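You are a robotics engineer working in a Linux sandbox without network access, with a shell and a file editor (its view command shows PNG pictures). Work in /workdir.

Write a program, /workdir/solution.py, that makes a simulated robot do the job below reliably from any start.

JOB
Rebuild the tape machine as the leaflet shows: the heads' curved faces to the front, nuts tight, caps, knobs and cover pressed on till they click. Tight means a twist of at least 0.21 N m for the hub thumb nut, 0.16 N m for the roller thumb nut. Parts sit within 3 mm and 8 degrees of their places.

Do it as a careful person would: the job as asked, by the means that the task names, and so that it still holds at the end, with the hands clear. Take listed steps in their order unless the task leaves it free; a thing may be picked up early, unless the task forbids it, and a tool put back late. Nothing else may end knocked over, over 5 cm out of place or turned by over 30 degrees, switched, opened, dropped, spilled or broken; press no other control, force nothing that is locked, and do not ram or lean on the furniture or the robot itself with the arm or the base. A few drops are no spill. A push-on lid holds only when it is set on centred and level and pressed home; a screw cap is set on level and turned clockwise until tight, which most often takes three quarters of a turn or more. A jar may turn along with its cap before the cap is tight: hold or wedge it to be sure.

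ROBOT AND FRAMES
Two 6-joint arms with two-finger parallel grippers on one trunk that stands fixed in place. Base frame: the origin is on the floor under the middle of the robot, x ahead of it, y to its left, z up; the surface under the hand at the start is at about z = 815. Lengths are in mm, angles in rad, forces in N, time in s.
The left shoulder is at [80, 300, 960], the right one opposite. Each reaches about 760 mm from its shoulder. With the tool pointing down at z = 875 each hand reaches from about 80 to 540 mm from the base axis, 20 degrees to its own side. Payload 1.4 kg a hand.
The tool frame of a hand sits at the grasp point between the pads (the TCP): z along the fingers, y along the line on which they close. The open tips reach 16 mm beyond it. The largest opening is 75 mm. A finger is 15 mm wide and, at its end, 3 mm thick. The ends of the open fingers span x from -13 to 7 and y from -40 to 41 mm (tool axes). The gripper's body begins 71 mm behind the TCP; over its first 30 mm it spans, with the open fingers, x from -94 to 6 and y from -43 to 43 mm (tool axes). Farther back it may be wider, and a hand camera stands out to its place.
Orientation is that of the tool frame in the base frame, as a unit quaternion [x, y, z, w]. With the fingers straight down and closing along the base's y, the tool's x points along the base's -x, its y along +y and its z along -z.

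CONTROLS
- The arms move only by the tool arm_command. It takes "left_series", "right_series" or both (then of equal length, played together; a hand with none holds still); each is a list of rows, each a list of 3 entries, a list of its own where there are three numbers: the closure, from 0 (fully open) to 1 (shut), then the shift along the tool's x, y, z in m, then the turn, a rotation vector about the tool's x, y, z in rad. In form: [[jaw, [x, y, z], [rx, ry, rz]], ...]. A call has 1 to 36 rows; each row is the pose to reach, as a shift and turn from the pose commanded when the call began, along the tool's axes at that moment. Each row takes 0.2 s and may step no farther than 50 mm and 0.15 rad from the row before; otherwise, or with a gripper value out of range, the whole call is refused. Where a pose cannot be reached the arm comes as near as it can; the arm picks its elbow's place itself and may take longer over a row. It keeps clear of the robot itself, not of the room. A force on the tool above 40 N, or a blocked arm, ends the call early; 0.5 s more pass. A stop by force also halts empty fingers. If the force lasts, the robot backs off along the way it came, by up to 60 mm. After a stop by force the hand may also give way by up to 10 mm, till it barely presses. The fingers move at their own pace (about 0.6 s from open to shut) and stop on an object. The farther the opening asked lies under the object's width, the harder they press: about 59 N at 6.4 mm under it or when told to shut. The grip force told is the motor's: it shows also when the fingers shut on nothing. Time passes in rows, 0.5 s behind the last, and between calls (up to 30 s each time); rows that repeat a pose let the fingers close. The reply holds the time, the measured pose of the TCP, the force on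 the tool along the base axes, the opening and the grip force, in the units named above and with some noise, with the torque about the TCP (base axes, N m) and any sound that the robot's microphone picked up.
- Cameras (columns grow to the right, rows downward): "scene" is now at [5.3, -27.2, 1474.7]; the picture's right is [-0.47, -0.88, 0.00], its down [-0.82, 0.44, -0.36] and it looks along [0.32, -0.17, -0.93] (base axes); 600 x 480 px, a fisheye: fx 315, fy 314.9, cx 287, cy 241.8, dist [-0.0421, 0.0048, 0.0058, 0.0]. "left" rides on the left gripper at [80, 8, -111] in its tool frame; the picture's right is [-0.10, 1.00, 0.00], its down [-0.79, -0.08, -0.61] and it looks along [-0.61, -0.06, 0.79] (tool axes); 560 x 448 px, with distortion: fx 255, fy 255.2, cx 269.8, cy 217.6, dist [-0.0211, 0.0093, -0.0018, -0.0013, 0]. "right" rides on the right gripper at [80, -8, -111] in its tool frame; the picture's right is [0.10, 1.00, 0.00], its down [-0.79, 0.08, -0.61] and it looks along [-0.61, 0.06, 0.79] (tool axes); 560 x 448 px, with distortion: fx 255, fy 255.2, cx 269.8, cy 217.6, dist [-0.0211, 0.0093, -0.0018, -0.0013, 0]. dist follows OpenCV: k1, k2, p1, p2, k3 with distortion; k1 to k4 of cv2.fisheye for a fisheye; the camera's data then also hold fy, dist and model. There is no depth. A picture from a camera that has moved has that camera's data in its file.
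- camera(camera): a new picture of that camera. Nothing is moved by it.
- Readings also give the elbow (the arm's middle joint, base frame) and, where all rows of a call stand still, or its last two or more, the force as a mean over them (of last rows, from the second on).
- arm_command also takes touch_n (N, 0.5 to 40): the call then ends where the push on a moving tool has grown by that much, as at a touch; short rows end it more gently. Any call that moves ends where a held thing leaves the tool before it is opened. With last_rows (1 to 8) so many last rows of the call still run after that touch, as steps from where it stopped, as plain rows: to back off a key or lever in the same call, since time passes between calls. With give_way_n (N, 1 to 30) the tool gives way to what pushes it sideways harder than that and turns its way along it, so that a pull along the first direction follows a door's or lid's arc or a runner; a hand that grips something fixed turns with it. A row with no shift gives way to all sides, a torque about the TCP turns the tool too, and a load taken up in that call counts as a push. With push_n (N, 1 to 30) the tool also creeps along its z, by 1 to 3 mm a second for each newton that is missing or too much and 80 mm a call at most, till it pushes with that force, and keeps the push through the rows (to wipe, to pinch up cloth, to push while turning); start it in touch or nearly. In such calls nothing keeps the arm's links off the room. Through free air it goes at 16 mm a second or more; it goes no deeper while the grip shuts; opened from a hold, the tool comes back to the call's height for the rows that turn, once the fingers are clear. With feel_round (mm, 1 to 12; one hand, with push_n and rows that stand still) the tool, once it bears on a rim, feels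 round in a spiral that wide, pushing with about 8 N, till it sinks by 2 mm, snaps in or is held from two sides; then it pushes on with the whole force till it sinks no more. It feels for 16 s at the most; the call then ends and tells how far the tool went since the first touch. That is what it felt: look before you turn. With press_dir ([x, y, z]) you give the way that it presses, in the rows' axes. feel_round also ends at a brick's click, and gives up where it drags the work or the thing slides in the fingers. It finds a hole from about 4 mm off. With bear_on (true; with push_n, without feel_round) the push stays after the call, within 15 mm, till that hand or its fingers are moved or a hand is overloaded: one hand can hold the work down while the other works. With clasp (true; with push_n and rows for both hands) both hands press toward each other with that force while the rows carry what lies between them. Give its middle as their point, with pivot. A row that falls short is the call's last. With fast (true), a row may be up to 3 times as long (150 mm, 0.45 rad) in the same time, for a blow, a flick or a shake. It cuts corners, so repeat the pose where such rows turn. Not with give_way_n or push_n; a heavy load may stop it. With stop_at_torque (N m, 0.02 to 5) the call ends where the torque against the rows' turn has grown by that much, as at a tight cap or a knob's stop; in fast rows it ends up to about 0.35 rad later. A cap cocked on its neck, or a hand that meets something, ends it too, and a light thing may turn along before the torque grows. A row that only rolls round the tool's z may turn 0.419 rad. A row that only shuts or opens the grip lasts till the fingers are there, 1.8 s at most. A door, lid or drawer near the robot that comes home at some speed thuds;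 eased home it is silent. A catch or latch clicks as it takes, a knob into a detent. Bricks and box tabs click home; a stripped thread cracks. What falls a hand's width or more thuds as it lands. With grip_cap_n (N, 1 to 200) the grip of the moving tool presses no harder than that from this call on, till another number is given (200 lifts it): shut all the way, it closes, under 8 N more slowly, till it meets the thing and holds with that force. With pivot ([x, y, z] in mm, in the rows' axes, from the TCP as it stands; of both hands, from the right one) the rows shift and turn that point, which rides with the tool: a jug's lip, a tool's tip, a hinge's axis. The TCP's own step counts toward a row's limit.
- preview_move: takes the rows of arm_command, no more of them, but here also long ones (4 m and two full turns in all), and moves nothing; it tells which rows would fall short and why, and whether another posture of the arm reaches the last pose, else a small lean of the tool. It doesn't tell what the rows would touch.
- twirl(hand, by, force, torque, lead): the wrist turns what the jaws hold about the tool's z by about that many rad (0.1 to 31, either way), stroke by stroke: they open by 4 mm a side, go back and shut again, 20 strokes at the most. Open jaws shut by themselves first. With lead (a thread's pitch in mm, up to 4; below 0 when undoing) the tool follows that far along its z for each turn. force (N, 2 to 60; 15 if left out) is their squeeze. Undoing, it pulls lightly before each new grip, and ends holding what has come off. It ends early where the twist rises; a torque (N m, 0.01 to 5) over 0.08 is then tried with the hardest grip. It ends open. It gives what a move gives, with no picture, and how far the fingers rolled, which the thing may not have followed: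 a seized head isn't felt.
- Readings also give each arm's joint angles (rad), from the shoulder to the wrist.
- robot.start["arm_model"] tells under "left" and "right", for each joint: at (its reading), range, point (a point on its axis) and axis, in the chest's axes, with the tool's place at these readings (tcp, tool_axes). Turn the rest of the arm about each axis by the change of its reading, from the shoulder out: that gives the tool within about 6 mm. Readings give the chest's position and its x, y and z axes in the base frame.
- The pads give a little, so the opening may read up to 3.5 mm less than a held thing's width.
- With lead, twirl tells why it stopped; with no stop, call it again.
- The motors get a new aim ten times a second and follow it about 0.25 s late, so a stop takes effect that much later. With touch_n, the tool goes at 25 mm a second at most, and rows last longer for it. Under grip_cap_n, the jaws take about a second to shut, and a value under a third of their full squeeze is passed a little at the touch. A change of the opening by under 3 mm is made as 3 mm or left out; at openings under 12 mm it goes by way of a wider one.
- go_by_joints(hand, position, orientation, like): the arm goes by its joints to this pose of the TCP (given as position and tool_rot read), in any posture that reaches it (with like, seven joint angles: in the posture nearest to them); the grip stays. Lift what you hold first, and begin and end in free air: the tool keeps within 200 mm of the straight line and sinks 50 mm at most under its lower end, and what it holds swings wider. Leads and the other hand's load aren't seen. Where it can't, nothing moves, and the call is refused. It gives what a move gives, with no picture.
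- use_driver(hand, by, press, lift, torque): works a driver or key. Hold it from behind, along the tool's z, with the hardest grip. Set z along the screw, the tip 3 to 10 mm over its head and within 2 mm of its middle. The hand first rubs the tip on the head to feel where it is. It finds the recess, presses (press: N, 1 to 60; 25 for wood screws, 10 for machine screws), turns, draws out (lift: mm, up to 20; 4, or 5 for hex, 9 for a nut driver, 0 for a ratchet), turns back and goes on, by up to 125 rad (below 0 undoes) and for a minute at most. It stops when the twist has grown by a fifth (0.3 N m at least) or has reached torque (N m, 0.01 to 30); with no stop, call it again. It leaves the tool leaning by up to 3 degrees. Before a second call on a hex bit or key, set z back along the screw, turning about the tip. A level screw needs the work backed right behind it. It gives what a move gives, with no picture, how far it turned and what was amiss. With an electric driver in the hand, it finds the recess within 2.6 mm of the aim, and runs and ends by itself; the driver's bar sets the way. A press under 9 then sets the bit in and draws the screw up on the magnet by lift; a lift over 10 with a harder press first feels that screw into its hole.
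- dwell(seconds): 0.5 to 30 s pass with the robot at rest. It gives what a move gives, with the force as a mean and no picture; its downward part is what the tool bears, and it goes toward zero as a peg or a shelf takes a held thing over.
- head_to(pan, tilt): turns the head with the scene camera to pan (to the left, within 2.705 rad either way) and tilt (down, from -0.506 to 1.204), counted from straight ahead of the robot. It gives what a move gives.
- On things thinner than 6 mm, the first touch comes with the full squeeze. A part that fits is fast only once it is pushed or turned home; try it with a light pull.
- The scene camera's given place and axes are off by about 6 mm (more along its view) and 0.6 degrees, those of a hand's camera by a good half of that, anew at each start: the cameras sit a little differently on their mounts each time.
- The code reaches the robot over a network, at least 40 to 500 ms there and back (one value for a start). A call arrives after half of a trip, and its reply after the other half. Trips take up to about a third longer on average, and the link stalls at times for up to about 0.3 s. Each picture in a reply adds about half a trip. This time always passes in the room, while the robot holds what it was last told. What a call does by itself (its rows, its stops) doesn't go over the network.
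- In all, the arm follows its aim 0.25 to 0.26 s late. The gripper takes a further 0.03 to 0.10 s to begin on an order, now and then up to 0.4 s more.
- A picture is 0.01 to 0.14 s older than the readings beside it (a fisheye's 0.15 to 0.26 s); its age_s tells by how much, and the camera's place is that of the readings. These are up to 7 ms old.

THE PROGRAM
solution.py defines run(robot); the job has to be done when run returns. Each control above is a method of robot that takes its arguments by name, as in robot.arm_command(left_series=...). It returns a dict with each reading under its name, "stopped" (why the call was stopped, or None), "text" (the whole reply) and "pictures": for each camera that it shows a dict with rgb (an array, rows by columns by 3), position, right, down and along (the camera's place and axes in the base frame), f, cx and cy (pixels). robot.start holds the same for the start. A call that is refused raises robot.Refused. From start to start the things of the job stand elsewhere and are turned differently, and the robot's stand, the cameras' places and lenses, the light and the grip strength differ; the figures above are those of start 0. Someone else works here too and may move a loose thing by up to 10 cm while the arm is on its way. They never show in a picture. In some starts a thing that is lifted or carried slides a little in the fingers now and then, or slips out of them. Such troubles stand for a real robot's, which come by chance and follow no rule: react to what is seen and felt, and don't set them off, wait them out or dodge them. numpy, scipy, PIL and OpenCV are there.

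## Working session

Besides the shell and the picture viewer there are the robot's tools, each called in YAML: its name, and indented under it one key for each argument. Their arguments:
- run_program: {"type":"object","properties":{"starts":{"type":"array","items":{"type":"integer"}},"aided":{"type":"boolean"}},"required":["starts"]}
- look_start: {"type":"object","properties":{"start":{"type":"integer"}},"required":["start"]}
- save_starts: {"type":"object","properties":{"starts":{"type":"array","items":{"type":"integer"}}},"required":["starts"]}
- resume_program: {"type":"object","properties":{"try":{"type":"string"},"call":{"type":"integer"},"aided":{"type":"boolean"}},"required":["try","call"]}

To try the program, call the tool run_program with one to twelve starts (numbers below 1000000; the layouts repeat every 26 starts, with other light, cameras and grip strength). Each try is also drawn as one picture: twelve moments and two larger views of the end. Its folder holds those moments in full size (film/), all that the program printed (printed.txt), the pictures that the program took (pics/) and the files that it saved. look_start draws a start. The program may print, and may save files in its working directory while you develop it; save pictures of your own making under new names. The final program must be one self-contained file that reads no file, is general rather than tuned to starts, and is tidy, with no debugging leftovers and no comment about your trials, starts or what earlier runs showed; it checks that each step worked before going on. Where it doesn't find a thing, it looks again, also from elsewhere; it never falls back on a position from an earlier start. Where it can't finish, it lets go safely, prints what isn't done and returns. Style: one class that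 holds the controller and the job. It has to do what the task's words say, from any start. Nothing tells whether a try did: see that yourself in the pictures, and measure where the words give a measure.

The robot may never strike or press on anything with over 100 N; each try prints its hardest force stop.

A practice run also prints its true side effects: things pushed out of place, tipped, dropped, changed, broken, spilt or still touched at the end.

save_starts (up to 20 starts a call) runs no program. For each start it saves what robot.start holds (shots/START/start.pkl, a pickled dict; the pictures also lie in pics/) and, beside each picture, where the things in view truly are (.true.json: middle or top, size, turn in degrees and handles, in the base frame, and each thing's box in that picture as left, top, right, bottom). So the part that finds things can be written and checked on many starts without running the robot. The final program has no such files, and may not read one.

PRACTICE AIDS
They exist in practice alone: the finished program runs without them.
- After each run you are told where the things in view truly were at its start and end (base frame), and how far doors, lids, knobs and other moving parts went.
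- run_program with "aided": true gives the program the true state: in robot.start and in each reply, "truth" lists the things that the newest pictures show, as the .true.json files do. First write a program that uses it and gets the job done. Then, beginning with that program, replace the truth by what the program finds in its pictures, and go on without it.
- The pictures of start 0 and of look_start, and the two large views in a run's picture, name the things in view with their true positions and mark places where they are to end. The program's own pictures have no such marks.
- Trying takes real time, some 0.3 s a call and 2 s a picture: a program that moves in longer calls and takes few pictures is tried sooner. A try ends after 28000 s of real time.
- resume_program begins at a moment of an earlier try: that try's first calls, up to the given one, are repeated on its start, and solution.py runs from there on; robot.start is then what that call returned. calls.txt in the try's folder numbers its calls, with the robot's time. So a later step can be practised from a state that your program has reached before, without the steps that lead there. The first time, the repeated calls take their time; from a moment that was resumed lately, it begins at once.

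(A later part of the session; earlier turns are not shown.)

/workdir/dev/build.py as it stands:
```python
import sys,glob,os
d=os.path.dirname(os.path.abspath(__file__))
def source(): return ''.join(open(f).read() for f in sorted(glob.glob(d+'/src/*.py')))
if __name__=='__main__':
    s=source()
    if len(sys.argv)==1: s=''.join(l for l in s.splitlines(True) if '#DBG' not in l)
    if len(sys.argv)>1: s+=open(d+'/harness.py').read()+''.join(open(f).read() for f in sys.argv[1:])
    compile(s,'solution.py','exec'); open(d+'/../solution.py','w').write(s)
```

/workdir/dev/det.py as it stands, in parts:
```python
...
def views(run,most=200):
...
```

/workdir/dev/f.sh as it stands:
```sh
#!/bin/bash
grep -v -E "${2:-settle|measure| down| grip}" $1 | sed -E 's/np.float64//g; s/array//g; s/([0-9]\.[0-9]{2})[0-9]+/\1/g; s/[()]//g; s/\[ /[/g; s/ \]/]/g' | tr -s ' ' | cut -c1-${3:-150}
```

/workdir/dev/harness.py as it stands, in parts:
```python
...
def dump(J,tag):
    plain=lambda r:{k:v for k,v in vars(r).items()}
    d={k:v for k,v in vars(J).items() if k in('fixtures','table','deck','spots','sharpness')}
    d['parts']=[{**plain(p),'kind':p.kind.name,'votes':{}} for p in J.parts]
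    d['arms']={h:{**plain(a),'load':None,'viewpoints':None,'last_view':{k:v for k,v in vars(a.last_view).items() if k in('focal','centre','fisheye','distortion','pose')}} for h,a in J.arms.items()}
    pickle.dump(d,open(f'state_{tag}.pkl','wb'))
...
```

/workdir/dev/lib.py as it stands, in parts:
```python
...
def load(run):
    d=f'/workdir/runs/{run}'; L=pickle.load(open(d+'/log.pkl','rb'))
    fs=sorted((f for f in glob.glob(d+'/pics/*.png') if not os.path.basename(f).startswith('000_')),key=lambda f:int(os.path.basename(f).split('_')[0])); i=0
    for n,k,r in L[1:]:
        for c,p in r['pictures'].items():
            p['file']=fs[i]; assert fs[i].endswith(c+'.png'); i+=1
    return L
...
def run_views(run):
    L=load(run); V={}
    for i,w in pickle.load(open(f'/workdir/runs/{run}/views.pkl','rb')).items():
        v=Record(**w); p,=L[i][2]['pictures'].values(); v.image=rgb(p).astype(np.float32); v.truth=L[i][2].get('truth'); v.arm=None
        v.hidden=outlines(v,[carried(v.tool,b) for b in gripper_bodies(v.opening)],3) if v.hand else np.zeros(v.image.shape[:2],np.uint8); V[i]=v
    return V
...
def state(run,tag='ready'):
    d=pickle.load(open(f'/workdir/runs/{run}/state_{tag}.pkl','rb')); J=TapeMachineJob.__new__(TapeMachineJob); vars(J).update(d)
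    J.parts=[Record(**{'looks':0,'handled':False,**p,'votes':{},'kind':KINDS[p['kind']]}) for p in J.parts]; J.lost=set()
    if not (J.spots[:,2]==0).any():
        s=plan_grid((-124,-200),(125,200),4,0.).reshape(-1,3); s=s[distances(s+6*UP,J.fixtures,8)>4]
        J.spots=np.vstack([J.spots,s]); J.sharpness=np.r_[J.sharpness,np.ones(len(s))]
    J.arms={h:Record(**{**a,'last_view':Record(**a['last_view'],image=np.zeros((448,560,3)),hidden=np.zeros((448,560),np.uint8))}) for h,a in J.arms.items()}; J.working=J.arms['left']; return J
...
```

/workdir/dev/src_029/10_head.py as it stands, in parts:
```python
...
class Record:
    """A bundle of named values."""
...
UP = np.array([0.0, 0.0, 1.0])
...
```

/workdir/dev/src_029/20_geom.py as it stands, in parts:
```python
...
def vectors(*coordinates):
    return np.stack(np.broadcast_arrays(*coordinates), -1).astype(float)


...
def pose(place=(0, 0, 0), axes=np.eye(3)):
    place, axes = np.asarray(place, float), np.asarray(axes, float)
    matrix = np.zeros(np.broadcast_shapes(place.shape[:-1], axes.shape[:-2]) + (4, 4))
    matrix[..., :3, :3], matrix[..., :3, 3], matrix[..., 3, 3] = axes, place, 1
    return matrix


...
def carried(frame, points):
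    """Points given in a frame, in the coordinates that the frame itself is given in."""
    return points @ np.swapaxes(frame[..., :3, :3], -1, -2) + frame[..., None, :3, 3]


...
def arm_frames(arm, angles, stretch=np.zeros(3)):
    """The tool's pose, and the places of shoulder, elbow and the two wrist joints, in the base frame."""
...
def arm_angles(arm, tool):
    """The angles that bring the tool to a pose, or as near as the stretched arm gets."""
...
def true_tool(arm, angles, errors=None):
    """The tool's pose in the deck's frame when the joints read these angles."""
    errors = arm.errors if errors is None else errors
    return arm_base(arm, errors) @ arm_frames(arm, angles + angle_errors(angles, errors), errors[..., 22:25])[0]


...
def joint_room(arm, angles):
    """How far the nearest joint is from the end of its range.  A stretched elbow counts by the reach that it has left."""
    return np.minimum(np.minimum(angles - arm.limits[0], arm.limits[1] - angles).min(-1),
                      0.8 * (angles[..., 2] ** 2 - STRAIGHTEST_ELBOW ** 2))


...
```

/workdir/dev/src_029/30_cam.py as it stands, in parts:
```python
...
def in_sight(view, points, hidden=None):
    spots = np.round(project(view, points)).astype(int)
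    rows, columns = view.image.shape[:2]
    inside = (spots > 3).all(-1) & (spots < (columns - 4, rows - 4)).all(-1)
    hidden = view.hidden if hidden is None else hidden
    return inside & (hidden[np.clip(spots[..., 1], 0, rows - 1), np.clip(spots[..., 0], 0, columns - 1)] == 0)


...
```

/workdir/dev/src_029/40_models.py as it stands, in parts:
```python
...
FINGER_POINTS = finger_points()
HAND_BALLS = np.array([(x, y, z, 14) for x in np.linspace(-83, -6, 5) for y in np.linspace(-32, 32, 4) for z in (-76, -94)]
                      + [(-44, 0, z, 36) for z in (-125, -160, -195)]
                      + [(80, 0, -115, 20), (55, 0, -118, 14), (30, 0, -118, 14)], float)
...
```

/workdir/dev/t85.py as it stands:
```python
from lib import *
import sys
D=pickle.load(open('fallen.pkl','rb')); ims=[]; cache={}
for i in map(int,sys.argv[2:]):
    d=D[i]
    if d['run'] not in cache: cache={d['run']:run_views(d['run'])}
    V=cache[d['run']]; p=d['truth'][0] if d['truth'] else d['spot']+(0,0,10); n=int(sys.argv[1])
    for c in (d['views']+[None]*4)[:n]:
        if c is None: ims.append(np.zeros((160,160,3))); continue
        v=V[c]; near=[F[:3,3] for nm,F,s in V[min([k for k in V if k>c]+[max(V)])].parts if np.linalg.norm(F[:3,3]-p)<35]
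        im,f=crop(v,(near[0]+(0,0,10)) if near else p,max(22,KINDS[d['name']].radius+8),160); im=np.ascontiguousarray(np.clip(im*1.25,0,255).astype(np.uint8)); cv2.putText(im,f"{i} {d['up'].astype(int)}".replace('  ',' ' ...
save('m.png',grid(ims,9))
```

View /workdir/dev/m.png

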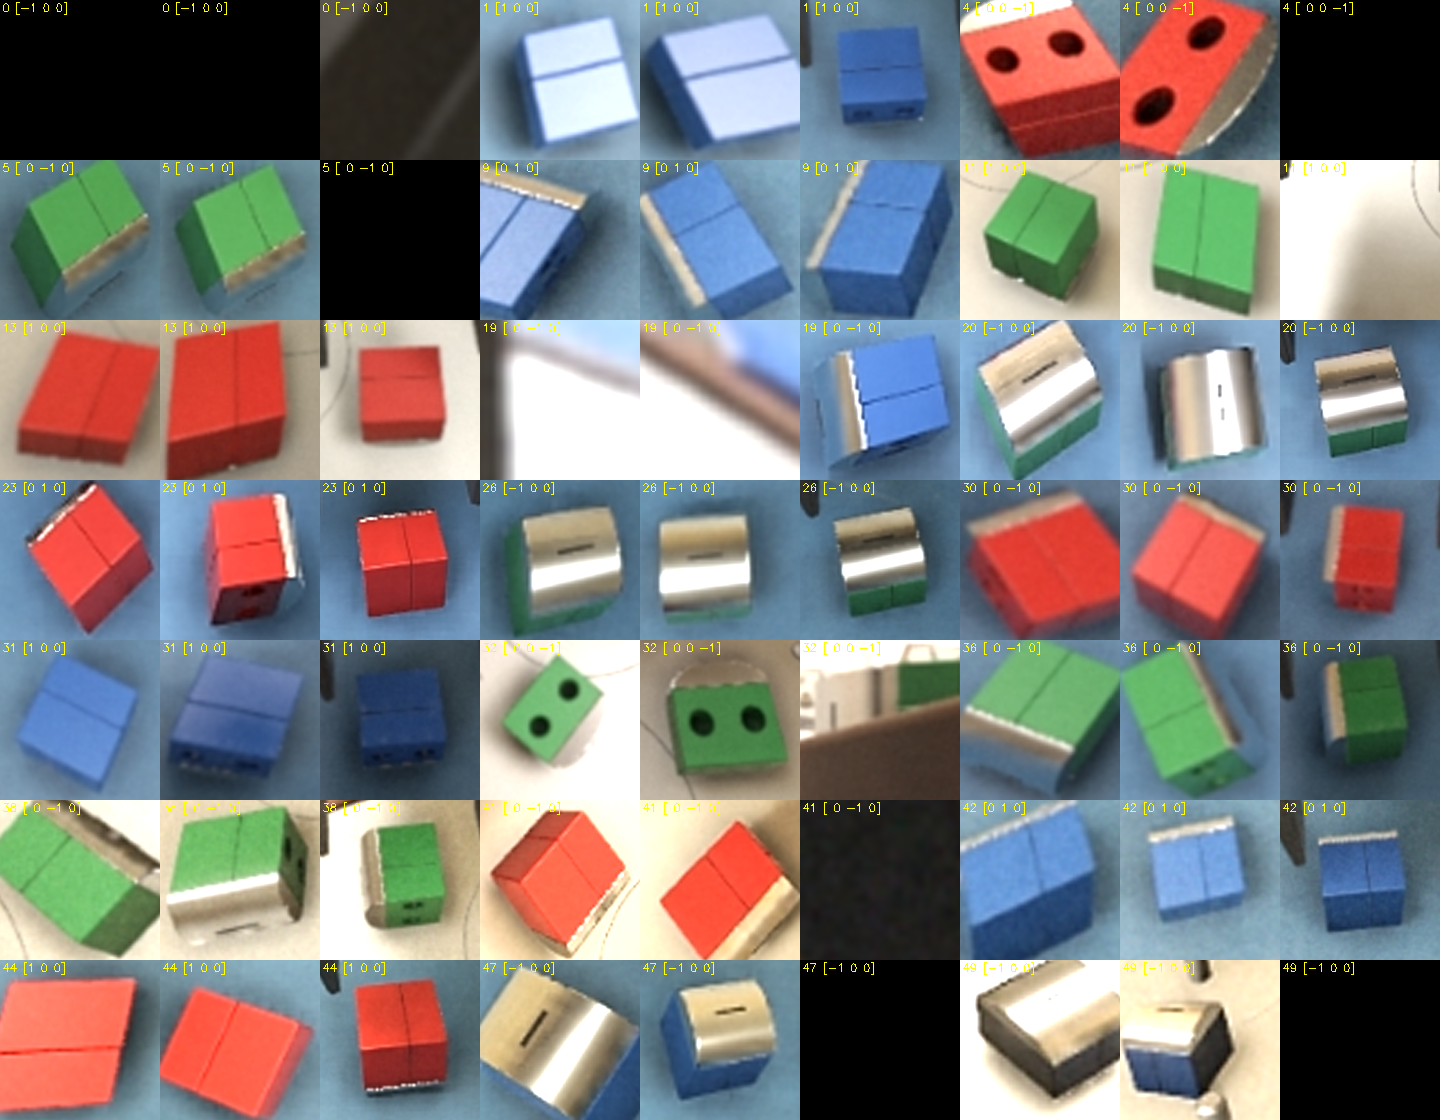

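```bash
cd /workdir/dev; export OMP_NUM_THREADS=1; python3 t85.py 3 2 6 39 12 48 45 21 24 59 25 57 22 15 53 28 29 64 3 34 16 18 55 46
```

```text
(no output)
```

View /workdir/dev/m.png

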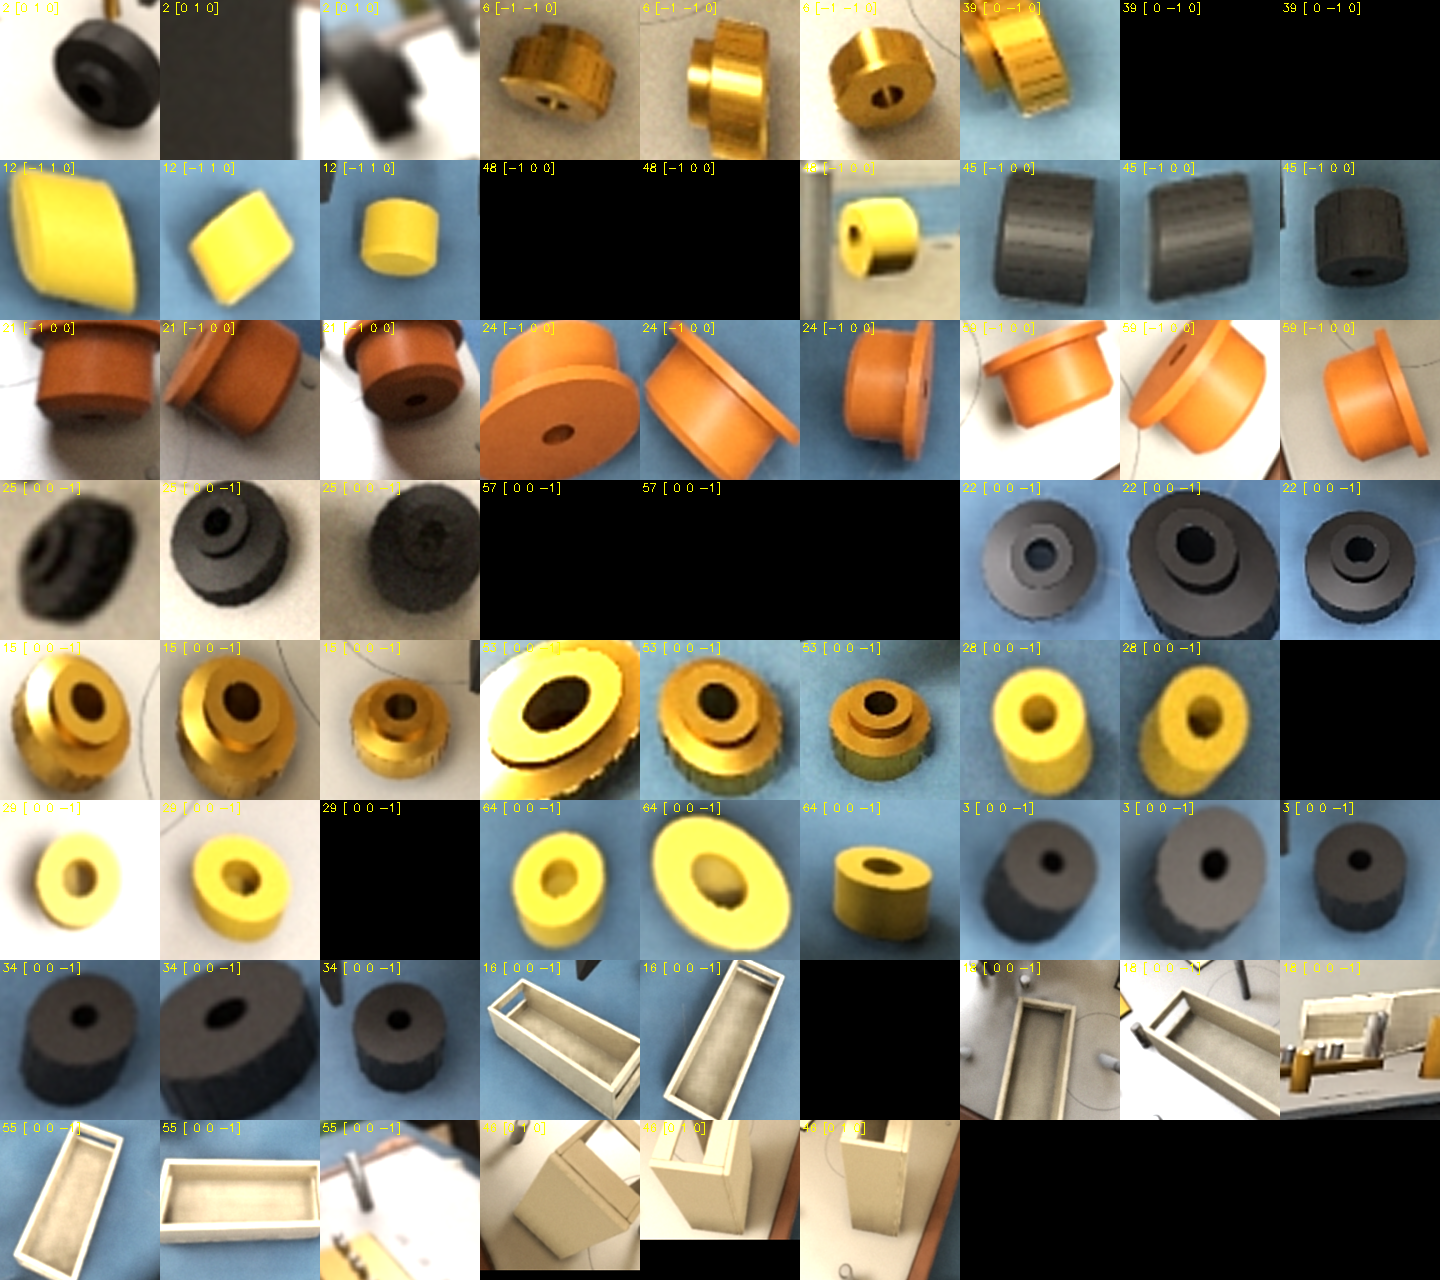

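```bash
cd /workdir/dev; cat f.sh; g(){ awk -v a="$2" '/#### CASE/{on=index($0,a)>0} on' ../runs/029_start$1/out.txt | grep -vE "settle|  down" | sed 's/np.float64//g; s/  */ /g' | cut -c1-${4:-190} | head -${3:-40}; }; g 4 'pinch roller' 30; echo; grep -E "CASE|TROUBLE|TIME" ../runs/029_start4/out.txt | cut -c1-150 | uniq -c -f3 | head -30
```

```text
#!/bin/bash
grep -v -E "${2:-settle|measure| down| grip}" $1 | sed -E 's/np.float64//g; s/array//g; s/([0-9]\.[0-9]{2})[0-9]+/\1/g; s/[()]//g; s/\[ /[/g; s/ \]/]/g' | tr -s ' ' | cut -c1-${3:-150}
#### CASE pinch roller 1 None True 206.9
 measure 76 False [7.6 9.2 8.9] [ 6.3 -2.1 -2.9] 95 111
 measure 80 False [8.2 9.9 8.9] [ 1.3 -1.4 0.2] 90 112
 grip 34.8 36.0 [ 1.76 -0.96 0.85]
 LEFT [ 10. -150. 0.] up is [-1. 0. 0.] heading -1.31 86
 search ['pinch roller'] 0 5112
 search ['pinch roller'] 1 1519
 search ['pinch roller'] 2 358
 search ['pinch roller'] 3 217
 search ['pinch roller'] 4 162
 search ['pinch roller'] 5 161
 search ['pinch roller'] 6 161
 search ['pinch roller'] 7 161
 search ['pinch roller'] 8 161
 search ['pinch roller'] 9 161
 search ['pinch roller'] 10 161
 search ['pinch roller'] 11 161
 search ['pinch roller'] 12 161
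 search ['pinch roller'] 13 161
 search ['pinch roller'] 14 743
 STATE 138 pinch [-100] [-124. 58. 0.] looks 0 1 [('pinch ', 0.83)] [((12, -153, 18), -166.0, 90)]
 STATE 140 pinch [-100] [-124. 58. 0.] looks 1 1 [('pinch ', 0.83)] [((12, -153, 18), -166.0, 90)]
 STATE 142 pinch [-100] [-124. 58. 0.] looks 2 1 [('pinch ', 0.83)] [((12, -153, 18), -166.0, 90)]
== pinch roller [-1 0 0] 412.0 142 [-124. 58.] True ('left', (6.8), (6.8), 'pitch', (0.4), '')
 measure 143 True [0.1 0.2 0.3] [-4. 1.5 -0. ] 22 83
 measure 145 True [0.2 0.2 0.2] [-0.9 0.7 -0. ] 34 110
 measure 147 True [0.1 0.3 0.2] [1.9 2.6 0. ] 30 111
 changed pinch roller [-124. 58.]
 search ['pinch roller'] 0 3619
 search ['pinch roller'] 1 252

      1 #### CASE record head 1 3 False 73.1
      1 #### CASE pinch roller 1 None True 206.9
      1   TROUBLE 1025.3 no pinch roller was found
      1 TIME UP
```

```bash
cd /workdir/dev; cat > g.sh <<'E'
#!/bin/bash
# g.sh RUN CASEPATTERN [lines] [width]
awk -v a="$2" '/#### CASE/{on=index($0,a)>0} on' ../runs/$1/out.txt | grep -vE "settle|  down|search|measure" | sed -E 's/np.float64//g; s/([0-9]\.[0-9]{2})[0-9]+/\1/g; s/[()]//g; s/\[ /[/g; s/ \]/]/g' | tr -s ' ' | cut -c1-${4:-150} | head -${3:-40}
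E
chmod +x g.sh; ./g.sh 029_start12 'guide roller' 36; echo; ./g.sh 029_start15 'roller cap' 16; echo; ./g.sh 029_start15 'head cover' 22
```

```text
#### CASE guide roller 1 None True 893.6
 grip 27.0 28.0 [-1.3 0.16 0.21]
 LEFT [ 90. -150. 0.] up is [-0. -1. 0.] heading -1.57 313
 STATE 323 guide [214. -51. -75.] looks 0 2 ['head c', 0.56, 'level ', 0.45] [205, 46, -65, -158.0, 0, 60, -155, 14, 1.0, 90]
 STATE 424 guide [203. 46. -75.] looks 0 2 ['guide [-100]', 0.78, 'level ', 0.5] [205, 46, -65, -158.0, 0, 60, -155, 14, 1.0, 90]
 STATE 426 guide [203. 46. -75.] looks 1 2 ['guide [-100]', 0.74, 'level ', 0.48] [205, 46, -65, -158.0, 0, 60, -155, 14, 1.0, 90]
 STATE 429 guide [203. 46. -75.] looks 2 2 ['guide [-100]', 0.74, 'level ', 0.48] [205, 46, -65, -158.0, 0, 60, -155, 14, 1.0, 90]
#### RESULT guide roller 1 None True 376 [205, 46, -65, -158.0, 0, 60, -155, 14, 1.0, 90]

#### CASE roller cap 1 None True 1176.5
 grip 19.0 20.0 [-0.9 0.3 0.13]
 LEFT [ 90. -150. 0.] up is [-1. 0. 0.] heading -1.57 441
 STATE 441 roller[-100] [-50. -40. 0.] looks 0 3 ['roller', 0.0, 'roller[00-1]', 0.0] [81, 342, -68, -62.0, 0, 96, -149, 10, -179.0, 90]
 STATE 444 roller[-100] [-50. -40. 0.] looks 1 3 ['roller', 0.0, 'roller[00-1]', 0.0] [81, 342, -68, -62.0, 0, 96, -149, 10, -179.0, 90]
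 STATE 446 roller[-100] [-50. -40. 0.] looks 2 4 ['roller', 0.0, 'roller[00-1]', 0.0] [81, 342, -68, -62.0, 0, 96, -149, 10, -179.0, 90]
== roller cap [-1 0 0] 1255.8 446 [-50. -40.] True 'left', 8.0, 8.0, 'pitch', 0.7, ''
 grip 0.0 20.0 [-0.19 -0.17 -1.36]
 TROUBLE 1293.0 what the fingers met is not as wide as the roller cap
 STATE 461 roller[-100] [-55. -7. 0.] looks 0 4 ['roller', 0.69, 'roller[00-1]', 0.58] [81, 342, -68, -62.0, 0, 96, -149, 10, -179.0, 90]
 STATE 463 roller[-100] [-55. -7. 0.] looks 1 4 ['roller', 0.69, 'roller[00-1]', 0.58] [81, 342, -68, -62.0, 0, 96, -149, 10, -179.0, 90]
 STATE 465 roller[-100] [-55. -7. 0.] looks 2 4 ['roller', 0.69, 'roller[00-1]', 0.58] [81, 342, -68, -62.0, 0, 96, -149, 10, -179.0, 90]
== roller cap [-1 0 0] 1303.9 465 [-55. -7.] True 'left', 8.2, 8.2, 'pitch', 1.0, ''
 changed roller cap [-55. -7.]
 STATE 471 roller [-42. 16. 0.] looks 0 3 ['roller[-100]', 0.96, 'roller[00-1]', 0.53] [81, 342, -68, -62.0, 0, 96, -149, 10, -179.0, 90]
 STATE 474 roller [-42. 16. 0.] looks 1 3 ['roller[-100]', 0.96, 'roller[00-1]', 0.53] [81, 342, -68, -62.0, 0, 96, -149, 10, -179.0, 90]

#### CASE head cover 1 None True 586.4
 grip 40.3 41.0 [-0.13 0.67 -0.34]
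 LEFT [ 10. -150. 0.] up is [0. 1. 0.] heading -1.31 235
 STATE 245 head c[010] [ 5. -151. 0.] looks 0 1 ['head c[00-1]', 0.69, 'head c', 0.69] None
 STATE 248 head c[010] [ 5. -151. 0.] looks 1 1 ['head c[00-1]', 0.69, 'head c', 0.69] None
 STATE 250 head c[010] [ 5. -151. 0.] looks 2 1 ['head c[00-1]', 0.69, 'head c', 0.69] None
== head cover [0 1 0] 660.6 250 [ 5. -151.] True 'right', 0.0, 0.0, 'pitch', 0.2, ''
 changed head cover [ 11. -151.]
 STATE 252 head c[010] [ 11. -151. 0.] looks 2 1 ['head c[00-1]', 0.69, 'head c', 0.69] None
== head cover [0 1 0] 665.2 252 [ 11. -151.] True 'left', 0.5, 0.5, 'pitch', 0.7, ''
 changed head cover [ 9. -147.]
 STATE 255 head c[010] [ 9. -147. 0.] looks 2 2 ['head c[00-1]', 0.46, 'head c', 0.46] None
== head cover [0 1 0] 678.6 255 [ 9. -147.] True 'right', 0.0, 0.0, 'pitch', 0.2, ''
 changed head cover [ 11. -151.]
 STATE 258 head c[010] [ 11. -151. 0.] looks 2 1 ['head c[00-1]', 0.46, 'head c', 0.46] None
== head cover [0 1 0] 692.6 258 [ 11. -151.] True 'left', 0.5, 0.5, 'pitch', 0.7, ''
 changed head cover [ 12. -161.]
 STATE 261 head c[010] [ 12. -161. 0.] looks 2 2 ['head c[00-1]', 0.6, 'head c', 0.6] None
== head cover [0 1 0] 706.0 261 [ 12. -161.] True 'left', 0.5, 0.5, 'pitch', 0.7, ''
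 changed head cover [ 12. -158.]
 STATE 263 head c[010] [ 12. -158. 0.] looks 2 2 ['head c[00-1]', 0.52, 'head c', 0.52] None
== head cover [0 1 0] 711.5 263 [ 12. -158.] True 'right', 0.5, 0.5, 'pitch', 0.4, ''
```

```bash
cd /workdir/dev; for n in 0 7 14 15 16; do grep -B4 -E "SETUP" ../runs/029_start$n/out.txt | grep -vE "settle|  down|search|measure" | sed -E 's/np.float64//g; s/([0-9]\.[0-9]{2})[0-9]+/\1/g; s/[()]//g; s/\[ /[/g; s/ \]/]/g' | tr -s ' ' | cut -c1-130; done; echo; grep -h "  TROUBLE" ../runs/029_start*/out.txt | cut -d' ' -f5- | cut -c1-70 | sort | uniq -c; grep -h swung ../runs/029_start*/out.txt | wc -l
```

```text
 held 361 True [1. 0.1 0.4] [0.1 0.7 -0. -0.3] 70 76 
 swung [0.34 1.16 0.21] [-0.5 -0.2 0.1] 24.4
 held 367 True [-2. -0.4 1.3] [-0.1 0.4 0. 0.1] 53 77 
 SETUP TROUBLE no spot
 held 167 True [-0.4 -0.3 1.] [1.1 3.6 -0. 0.3] 137 203 
 swung [0.11 0.85 0.57] [-1.4 1. -0.4] 45.4
 held 173 True [-0.1 -0.1 3.3] [0.1 -0.2 -0. -2.3] 68 82 
 SETUP TROUBLE no spot
--
 grip 22.0 23.0 [1.46 0.53 1.02]
== regrip record head left 912.0 364 1 -0.77 0.88 0.0 [10. 150. 0.] inf
 SETUP TROUBLE there is no room to turn the record head
 grip 23.4 24.0 [-0.61 -0.68 0.23]
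== regrip erase head left 258.6 108 1 -0.77 0.88 0.14 [-120. 420. -75.] 5.75
 held 109 False [-0.2 0.2 0.5] [0.2 0.3 -2.2 0.1] 71 95 
 grip 34.9 36.0 [-0.34 0.43 0.19]
== regrip pinch roller left 415.1 148 0 -0.0 0.88 0.0 [ 0. 380. -75.] 1.51
 held 150 False [2.4 -0.1 -0.7] [0. 0.7 0. -1.] 113 114 
 grip 36.5 38.0 [-1.27 -0.11 0.77]
== regrip hub adaptor left 652.1 252 1 -0.77 0.88 0.0 [-50. 100. 0.] inf
 SETUP TROUBLE there is no room to turn the hub adaptor
--
 grip 23.3 24.0 [-1.61 0.99 -1.16]
== regrip erase head left 679.3 266 0 -0.61 0.88 0.0 [-50. 100. 0.] inf
 SETUP TROUBLE there is no room to turn the erase head

      1 no pinch roller was found
      1 stopped in row 12 (right hand): the force on the tool passed its limit
      1 stopped in row 13 (left hand): the force on the tool passed its limit 
      1 stopped in row 3 (left hand): the force on the tool passed its limit a
      1 what the fingers met is not as wide as the roller cap
141
```

```bash
cd /workdir/dev; export OMP_NUM_THREADS=1; cat t77.py; python3 - <<'E'
import pickle
for n in (7,14,15):
    L=pickle.load(open(f'../runs/029_start{n}/log.pkl','rb'))
    for i,(m,k,r) in enumerate(L):
        if r.get('stopped'): 
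            h='left' if 'left_series' in k else 'right'
            print(n,i,r['time'],r['stopped'][:60],len(k[h+'_series']),r[h+'_position'],r[h+'_contact_force'],r[h+'_gripper_width'])
E
grep -B6 -A1 "  TROUBLE.*force" ../runs/029_start{7,14,15}/out.txt -h | grep -vE "settle|  down|search|measure" | sed -E 's/np.float64//g; s/([0-9]\.[0-9]{2})[0-9]+/\1/g; s/[()]//g; s/\[ /[/g; s/ \]/]/g' | tr -s ' ' | cut -c1-130
```

```text
from lib import *
import sys
run=sys.argv[1]; L=load(run); J=state(run)
for i in range(int(sys.argv[2]),int(sys.argv[3])):
    n,k,r=L[i]; h='left' if 'left_series' in k or k.get('camera')=='left' else 'right'
    a=J.arms[h]; rd=pose(r[h+'_position'],Rotation.from_quat(r[h+'_tool_rot']).as_matrix()) if h+'_position' in r else None
    if rd is None: print(i,n); continue
    T=true_tool(a,arm_angles(a,rd)); print(i,n,h,len(k.get(h+'_series',[])),T[:3,3].round(),'z',T[:3,2].round(2),np.round(r[h+'_contact_force']),r[h+'_gripper_width'],(r['stopped'] or '')[:50])
7 304 741.0 stopped in row 3 (left hand): the force on the tool passed i 14 [426.8, 307.5, 765.6] [0.2, 0.5, 1.9] 42.4
7 480 1189.8 stopped in row 12 (right hand): the force on the tool passed 12 [468.6, -440.1, 743.2] [-0.9, 0.4, 0.1] 43.7
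14 72 183.7 stopped in row 13 (left hand): the force on the tool passed  13 [441.3, 461.9, 771.1] [0.5, 0.2, 0.9] 41.9
14 113 274.5 stopped in row 4 (left hand): the force on the tool passed i 13 [341.8, 458.7, 765.9] [0.1, 0.2, 0.3] 42.2
15 154 433.3 stopped in row 2 (left hand): the force on the tool passed i 13 [411.5, 400.2, 759.3] [-0.1, -0.1, 0.3] 53.7
 grip 23.4 24.0 [1.38 -0.26 1.65]
== regrip erase head left 728.1 299 -1.0 -0.0 0.88 0.0 [-20. 340. -75.] 1.27
 held 300 False [-0. 0.5 -14.1] [0.1 -0.6 1.8 -0.2] 56 91 
== regrip erase head left 743.2 307 0.0 -0.73 0.0 0.0 [-120. 380. -75.] 0.70
--
 grip 24.7 26.0 [0.48 1.16 1.69]
== regrip roller thumb nut right 1178.4 476 -2.0 0.1 0.88 0.0 [ 0. -420. -75.] 1.70
 held 477 False [-0.2 0. 0.3] [-0.3 -0.1 0. -0.2] 74 97 
== regrip roller thumb nut right 1192.8 484 -1.0 -0.74 0.88 0.07 [-120. -380. -75.] 3.96
--
 grip 22.8 24.0 [-0.34 -0.6 -0.8]
== regrip level knob left 173.8 68 -2.0 0.0 0.88 0.0 [-20. 440. -75.] 1.20
 held 69 False [-0.4 -0. 0.] [0.4 -0.6 -0. -0.1] 96 103 
== regrip level knob left 185.9 75 -1.0 -0.76 0.88 0.14 [-50. 100. 0.] 6.57
```

```bash
cd /workdir/dev; export OMP_NUM_THREADS=1; cat > t83.py <<'E'
from lib import *
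for n,i in ((7,304),(7,480),(14,72),(14,113),(15,154)):
    run=f'029_start{n}'; L=load(run); J=state(run)
    for j in (i-2,i-1,i):
        m,k,r=L[j]
        if m!='arm_command': continue
        h='left' if 'left_series' in k else 'right'; a=J.arms[h]
        rd=pose(r[h+'_position'],Rotation.from_quat(r[h+'_tool_rot']).as_matrix()); q=arm_angles(a,rd); T=true_tool(a,q)
        tips=carried(T,FINGER_POINTS[:,:3]+vectors(0,r[h+'_gripper_width']*FINGER_POINTS[:,3]/2,0))[:,2].min()
        print(n,j,len(k[h+'_series']),T[:3,3].round(),'z',T[:3,2].round(2),'tips',tips.round(1),'balls',(carried(T,HAND_BALLS[:,:3])[:,2]-HAND_BALLS[:,3]).min().round(),q.round(2),joint_room(a,q).round(2),r[h+'_contact_force'],np.round(np.array(k[h+'_series'][-1][1])*1000),np.round(k[h+'_series'][-1][2],2))
print(L[i][2]['text'][:420])
E
python3 t83.py
```

```text
7 302 5 [-30. 344. -56.] z [ 0.01  0.02 -1.  ] tips -71.7 balls 5.0 [ 0.01  0.8   1.39 -2.23  0.02 -0.01] 0.87 [-1.7, -0.2, -0.4] [-5.  0. -6.] [ 0.01 -0.01 -0.  ]
7 303 13 [-42. 345. -54.] z [ 0.74  0.   -0.67] tips -69.4 balls -56.0 [ 0.03  0.48  2.38 -3.73 -0.01 -0.01] 0.44 [-16.8, 1.6, 23.4] [ -6.   1. -10.] [ 0.02 -0.89 -0.03]
7 304 14 [-43. 344. -53.] z [ 0.74  0.   -0.68] tips -68.3 balls -54.0 [ 0.03  0.47  2.38 -3.72 -0.02 -0.02] 0.43 [0.2, 0.5, 1.9] [-14.  -0.  13.] [-0.   -0.06 -0.01]
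7 478 6 [   5. -416.  -58.] z [ 0.09 -0.03 -1.  ] tips -74.3 balls 4.0 [-0.33  1.01  0.97 -2.01  0.01  0.03] 0.64 [-2.7, 2.1, 2.5] [-0. -2. 22.] [-0.    0.    0.01]
7 479 5 [   5. -415.  -59.] z [ 0.09 -0.03 -1.  ] tips -74.4 balls 4.0 [-0.33  1.01  0.98 -2.01  0.01  0.03] 0.65 [0.3, -0.6, 0.9] [ 2.  2. -6.] [ 0.    0.   -0.01]
7 480 12 [   0. -415.  -63.] z [ 0.72 -0.18 -0.67] tips -78.1 balls -65.0 [-0.36  0.65  2.   -3.41  0.08  0.03] 0.82 [-0.9, 0.4, 0.1] [ 0. -2. 14.] [-0.04 -0.78 -0.  ]
14 70 6 [-21. 445. -53.] z [-0.01  0.03 -1.  ] tips -68.8 balls 8.0 [ 0.41  0.92  1.13 -2.12  0.02  0.11] 0.76 [-0.3, 1.0, 2.6] [ 3. -1. 22.] [-0.01  0.01 -0.  ]
14 71 5 [-21. 445. -53.] z [-0.    0.03 -1.  ] tips -68.5 balls 9.0 [ 0.41  0.92  1.13 -2.12  0.02  0.11] 0.76 [1.3, 0.5, 0.1] [-2.  0. -6.] [-0.   -0.01 -0.  ]
14 72 13 [-29. 440. -56.] z [ 0.63  0.38 -0.68] tips -71.3 balls -56.0 [ 0.36  0.53  2.19 -3.61  0.12  0.1 ] 0.62 [0.5, 0.2, 0.9] [  9.  -0. -11.] [ 0.01 -0.88 -0.  ]
14 111 5 [-114.  425.  -55.] z [-0.56  0.18 -0.81] tips -73.5 balls -58.0 [ 0.25  1.11  1.06 -1.69  0.31 -0.43] 0.32 [-0.5, -0.5, -0.1] [ 2.  1. -4.] [ 0. -0.  0.]
14 112 21 [-136.  433.  -56.] z [ 0.73 -0.17 -0.67] tips -70.8 balls -59.0 [ 0.79  0.39  2.42 -3.41 -0.7  -0.81] 0.4 [-10.1, -1.3, 13.2] [20.  9. -4.] [-0.03 -1.48 -0.01]
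14 113 13 [-127.  434.  -56.] z [ 0.74 -0.18 -0.65] tips -71.4 balls -62.0 [ 0.77  0.41  2.4  -3.44 -0.71 -0.83] 0.41 [0.1, 0.2, 0.3] [-8.  2.  7.] [ 0.01 -0.03  0.05]
15 152 5 [ -1. 386. -55.] z [ 0.01  0.01 -1.  ] tips -70.8 balls 7.0 [ 0.28  0.8   1.39 -2.22 -0.01  0.02] 0.85 [-0.6, 0.0, -0.1] [-2.  0. -6.] [ 0. -0.  0.]
15 153 13 [-14. 383. -57.] z [ 0.72  0.2  -0.66] tips -72.2 balls -61.0 [ 0.3   0.5   2.39 -3.76 -0.04  0.02] 0.42 [-7.5, -4.2, 11.4] [ 1.  0. -5.] [ 0.04 -0.88  0.01]
15 154 13 [-13. 383. -56.] z [ 0.73  0.2  -0.66] tips -71.7 balls -61.0 [ 0.29  0.5   2.39 -3.78 -0.03  0.02] 0.42 [-0.1, -0.1, 0.3] [-10.  -1.   6.] [ 0.   -0.04 -0.  ]
time: 433.3
left_position: [411.5, 400.2, 759.3]
left_tool_rot: [-0.136, 0.895, 0.046, 0.423]
left_contact_force: [-0.1, -0.1, 0.3]
left_moment: [-0.04, 0.0, 0.03]
left_gripper_width: 53.7
left_grip_force: 0.1
left_joint angles: [-0.291, 0.504, 0.0, 2.634, -0.874, 1.546, 0.023]
left_elbow: [201.0, 342.0, 1190.8]
right_position: [89.8, -547.2, 994.5]
right_tool_rot: [0.664, 0.748, 0.002, -0.002]
right_contact_force: [
```

```bash
cd /workdir/dev; export OMP_NUM_THREADS=1; cat > t83.py <<'E'
from lib import *
rows=[]
for n in (0,3,4,7,8,12,13,14,15,16,20,22):
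    run=f'029_start{n}'; L=load(run); J=state(run)
    for j,(m,k,r) in enumerate(L):
        if m!='arm_command': continue
        h='left' if 'left_series' in k else 'right'; a=J.arms[h]
        rd=pose(r[h+'_position'],Rotation.from_quat(r[h+'_tool_rot']).as_matrix()); q=arm_angles(a,rd); T=true_tool(a,q)
        cam=carried(T,np.array([[80,0,-111.]]))[0]; ground=0 if abs(cam[0])<125 and abs(cam[1])<200 else -75
        if T[2,0]<-0.6 and r[h+'_gripper_width']>30 and cam[2]-ground<55 and len(k[h+'_series'])>10:
            F=np.array(r[h+'_contact_force']); M=np.array(r[h+'_moment'])
            rows.append((cam[2]-ground,n,j,ground,np.arcsin(-T[2,0]).round(2),(T[2,3]-ground).round(),F.round(),M.round(2),q[2].round(1),(carried(a.base,arm_frames(a,q)[1])[2:]+np.r_[J.deck[:2,3],815]).round()[:,::2].ravel(),bool(r['stopped'])))
for r in sorted(rows,key=lambda r:r[0])[:26]: print(round(r[0]),*r[1:])
E
python3 t83.py | tr -s ' '
```

```text
20 7 137 -75 0.89 12.0 [2. 0. 0.] [0.02 0.07 0. ] 2.3 [274. 940. 324. 889.] False
22 16 154 -75 0.9 16.0 [-4. -0. 6.] [ 0.12 -0.06 0.07] 2.2 [310. 939. 367. 892.] False
22 16 155 -75 0.9 16.0 [-0. 0. 4.] [ 0.16 -0.01 0. ] 2.2 [310. 940. 367. 893.] False
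23 7 488 -75 0.88 13.0 [-1. 4. 3.] [-0.05 0.11 -0.04] 2.0 [288. 968. 291. 894.] False
23 16 153 -75 0.9 16.0 [-5. -0. 8.] [0.18 0.03 0.16] 2.2 [310. 940. 367. 893.] False
23 15 40 -75 0.91 19.0 [-1. -1. 0.] [0.03 0.02 0.02] 1.7 [401. 938. 457. 894.] False
24 13 227 -75 0.89 16.0 [-1. 0. -1.] [ 0.02 -0.02 -0.04] 2.2 [312. 942. 365. 892.] False
24 13 371 -75 0.9 17.0 [-1. -0. 1.] [ 0.06 -0.05 -0.02] 1.7 [391. 940. 441. 890.] False
25 13 226 -75 0.89 17.0 [-2. 1. 5.] [-0.04 0.09 -0.09] 2.1 [315. 943. 367. 893.] False
25 8 232 -75 0.89 18.0 [0. 0. 0.] [ 0.02 0.05 -0.02] 2.4 [253. 942. 306. 894.] False
25 3 79 -75 0.88 16.0 [0. 0. 1.] [ 0.03 0.05 -0.02] 2.5 [237. 944. 293. 896.] False
25 15 107 -75 0.88 17.0 [ 1. -0. 1.] [0.04 0.02 0.01] 2.2 [312. 942. 365. 893.] False
25 7 39 -75 0.89 18.0 [ 1. -0. 1.] [0.02 0.07 0. ] 2.0 [348. 945. 398. 894.] False
25 22 41 -75 0.89 18.0 [-4. -2. 7.] [0.13 0.09 0.13] 2.2 [297. 940. 348. 891.] False
26 15 41 -75 0.9 19.0 [ 0. -1. 1.] [-0.04 0.04 0.06] 1.7 [404. 941. 459. 896.] False
26 8 462 -75 0.88 17.0 [1. 0. 1.] [-0.04 0.04 0.02] 2.2 [321. 943. 377. 895.] False
26 22 42 -75 0.89 18.0 [-6. -3. 6.] [0.17 0.05 0.12] 2.2 [298. 941. 349. 891.] False
26 7 447 -75 0.87 16.0 [ 3. 0. -0.] [ 0.09 0.06 -0.01] 0.8 [553. 968. 534. 896.] False
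26 14 218 -75 0.86 15.0 [ 3. 0. -6.] [-0.03 -0.1 -0.02] 2.4 [253. 947. 308. 900.] False
26 3 80 -75 0.88 18.0 [ 0. -0. -0.] [ 0.01 0.01 -0.03] 2.5 [239. 945. 295. 897.] False
26 0 284 -75 0.89 18.0 [-0. -1. 3.] [0.02 0.04 0.04] 2.3 [227. 967. 247. 899.] False
26 16 427 -75 0.87 16.0 [ 2. -2. -1.] [-0.01 -0.01 0. ] 1.0 [439. 970. 430. 897.] False
26 7 234 -75 0.91 21.0 [ 0. -0. -0.] [-0.02 0.01 -0.01] 2.3 [281. 941. 341. 898.] False
27 8 500 -75 0.88 18.0 [-0. 0. 1.] [-0.05 0.02 -0.05] 2.2 [302. 958. 342. 896.] False
27 22 397 -75 0.89 20.0 [-2. 0. 2.] [-0.07 -0.04 -0.03] 1.8 [373. 967. 377. 893.] False
27 8 470 -75 0.88 17.0 [-0. -0. 1.] [0.07 0.1 0.05] 1.8 [346. 971. 343. 897.] False
```

```bash
cd /workdir/dev; export OMP_NUM_THREADS=1; cat > t86.py <<'E'
"""groups of close views of one unmoved part, with its true tilt -> close.pkl"""
from lib import *
import re
D=pickle.load(open('fallen.pkl','rb')); G=[]
for n in (0,3,4,7,8,12,13,14,15,16,20,22):
    run=f'029_start{n}'; V=run_views(run); L=load(run); calls=sorted(V); J=state(run); groups={}
    states=[int(l.split()[1]) for l in open(f'../runs/{run}/out.txt') if 'STATE' in l and ('looks 1' in l or 'looks 2' in l)]
    cases=[d for d in D if d['run']==run]
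    for c in calls:
        v=V[c]
        if not v.hand or v.load or c not in states: continue
        d=([d for d in cases if d['call']<=c] or [None])[-1]
        if d is None: continue
        moved=any(V[k].load for k in calls if d['call']<k<c)
        nxt=V[min([k for k in calls if k>c]+[c])]
        T=[t for _,_,r in L[max(c-3,0):c+4] for t in r.get('truth') or [] if t['name']==d['name']]
        for nm,F,s in v.parts:
            if nm!=d['name'] or np.linalg.norm(F[:3,3]-v.pose[:3,3])>300 or not in_sight(v,F[None,:3,3]+10*UP)[0]: continue
            t=[t for t in T if np.linalg.norm((np.array(t['centre'])-v.deck[:3,3]-F[:3,3])[:2])<25]
            if t: tilt=t[0]['tilt']
            elif not moved and np.linalg.norm((F[:3,3]-d['spot'])[:2])<30: tilt=180 if d['up'][2]<0 else 90
            else: continue
            G2=[g for m,g,_ in nxt.parts if np.linalg.norm((g-F)[:3,3])<20]
            x=Record(**{k:w for k,w in vars(v).items() if k not in('truth',)}); x.image=x.image.astype(np.uint8); x.start=G2[0] if G2 else F
            groups.setdefault((d['call'],sum(bool(V[k].load) for k in calls if k<c),tilt,tuple((F[:2,3]/60).round())),dict(run=run,name=nm,tilt=tilt,up=None if moved else d['up'],views=[],fixtures=J.fixtures))['views'].append(vars(x))
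    G+=list(groups.values())
for i,g in enumerate(G): pickle.dump(g,open(f'cache/close{i}.pkl','wb'))
import collections; print(len(G),collections.Counter((g['name'],g['tilt']) for g in G))
E
python3 t86.py; du -sh cache
```

```text
0 Counter()
527M	cache
```

```bash
cd /workdir/dev; export OMP_NUM_THREADS=1; grep STATE ../runs/029_start7/out.txt | head -4 | cut -c1-80; python3 - <<'E'
import pickle
print(sorted(pickle.load(open('../runs/029_start7/views.pkl','rb')))[:32])
E
ls -laS cache | head -5
```

```text
  STATE 57 playba[100] [   6. -152.    0.] looks 0 1 [('playba[010]', 0.89), ('p
  STATE 59 playba[100] [   4. -150.    0.] looks 1 1 [('playba[010]', 0.64), ('p
  STATE 61 playba[100] [   5. -150.    0.] looks 2 1 [('playba[010]', 0.66), ('p
  STATE 67 playba[100] [ 36. -79.   0.] looks 0 1 [('playba[010]', 0.93), ('play
[5, 8, 11, 14, 16, 18, 20, 23, 25, 27, 29, 33, 36, 42, 50, 53, 56, 58, 60, 62, 64, 66, 68, 70, 72, 74, 77, 80, 86, 88, 94, 96]
total 539336
-rw-r--r--  1 agent agent 23011255 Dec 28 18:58 17.pkl
-rw-r--r--  1 agent agent 23011137 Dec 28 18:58 21.pkl
-rw-r--r--  1 agent agent 23011114 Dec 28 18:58 11.pkl
-rw-r--r--  1 agent agent 23011114 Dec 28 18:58 22.pkl
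```

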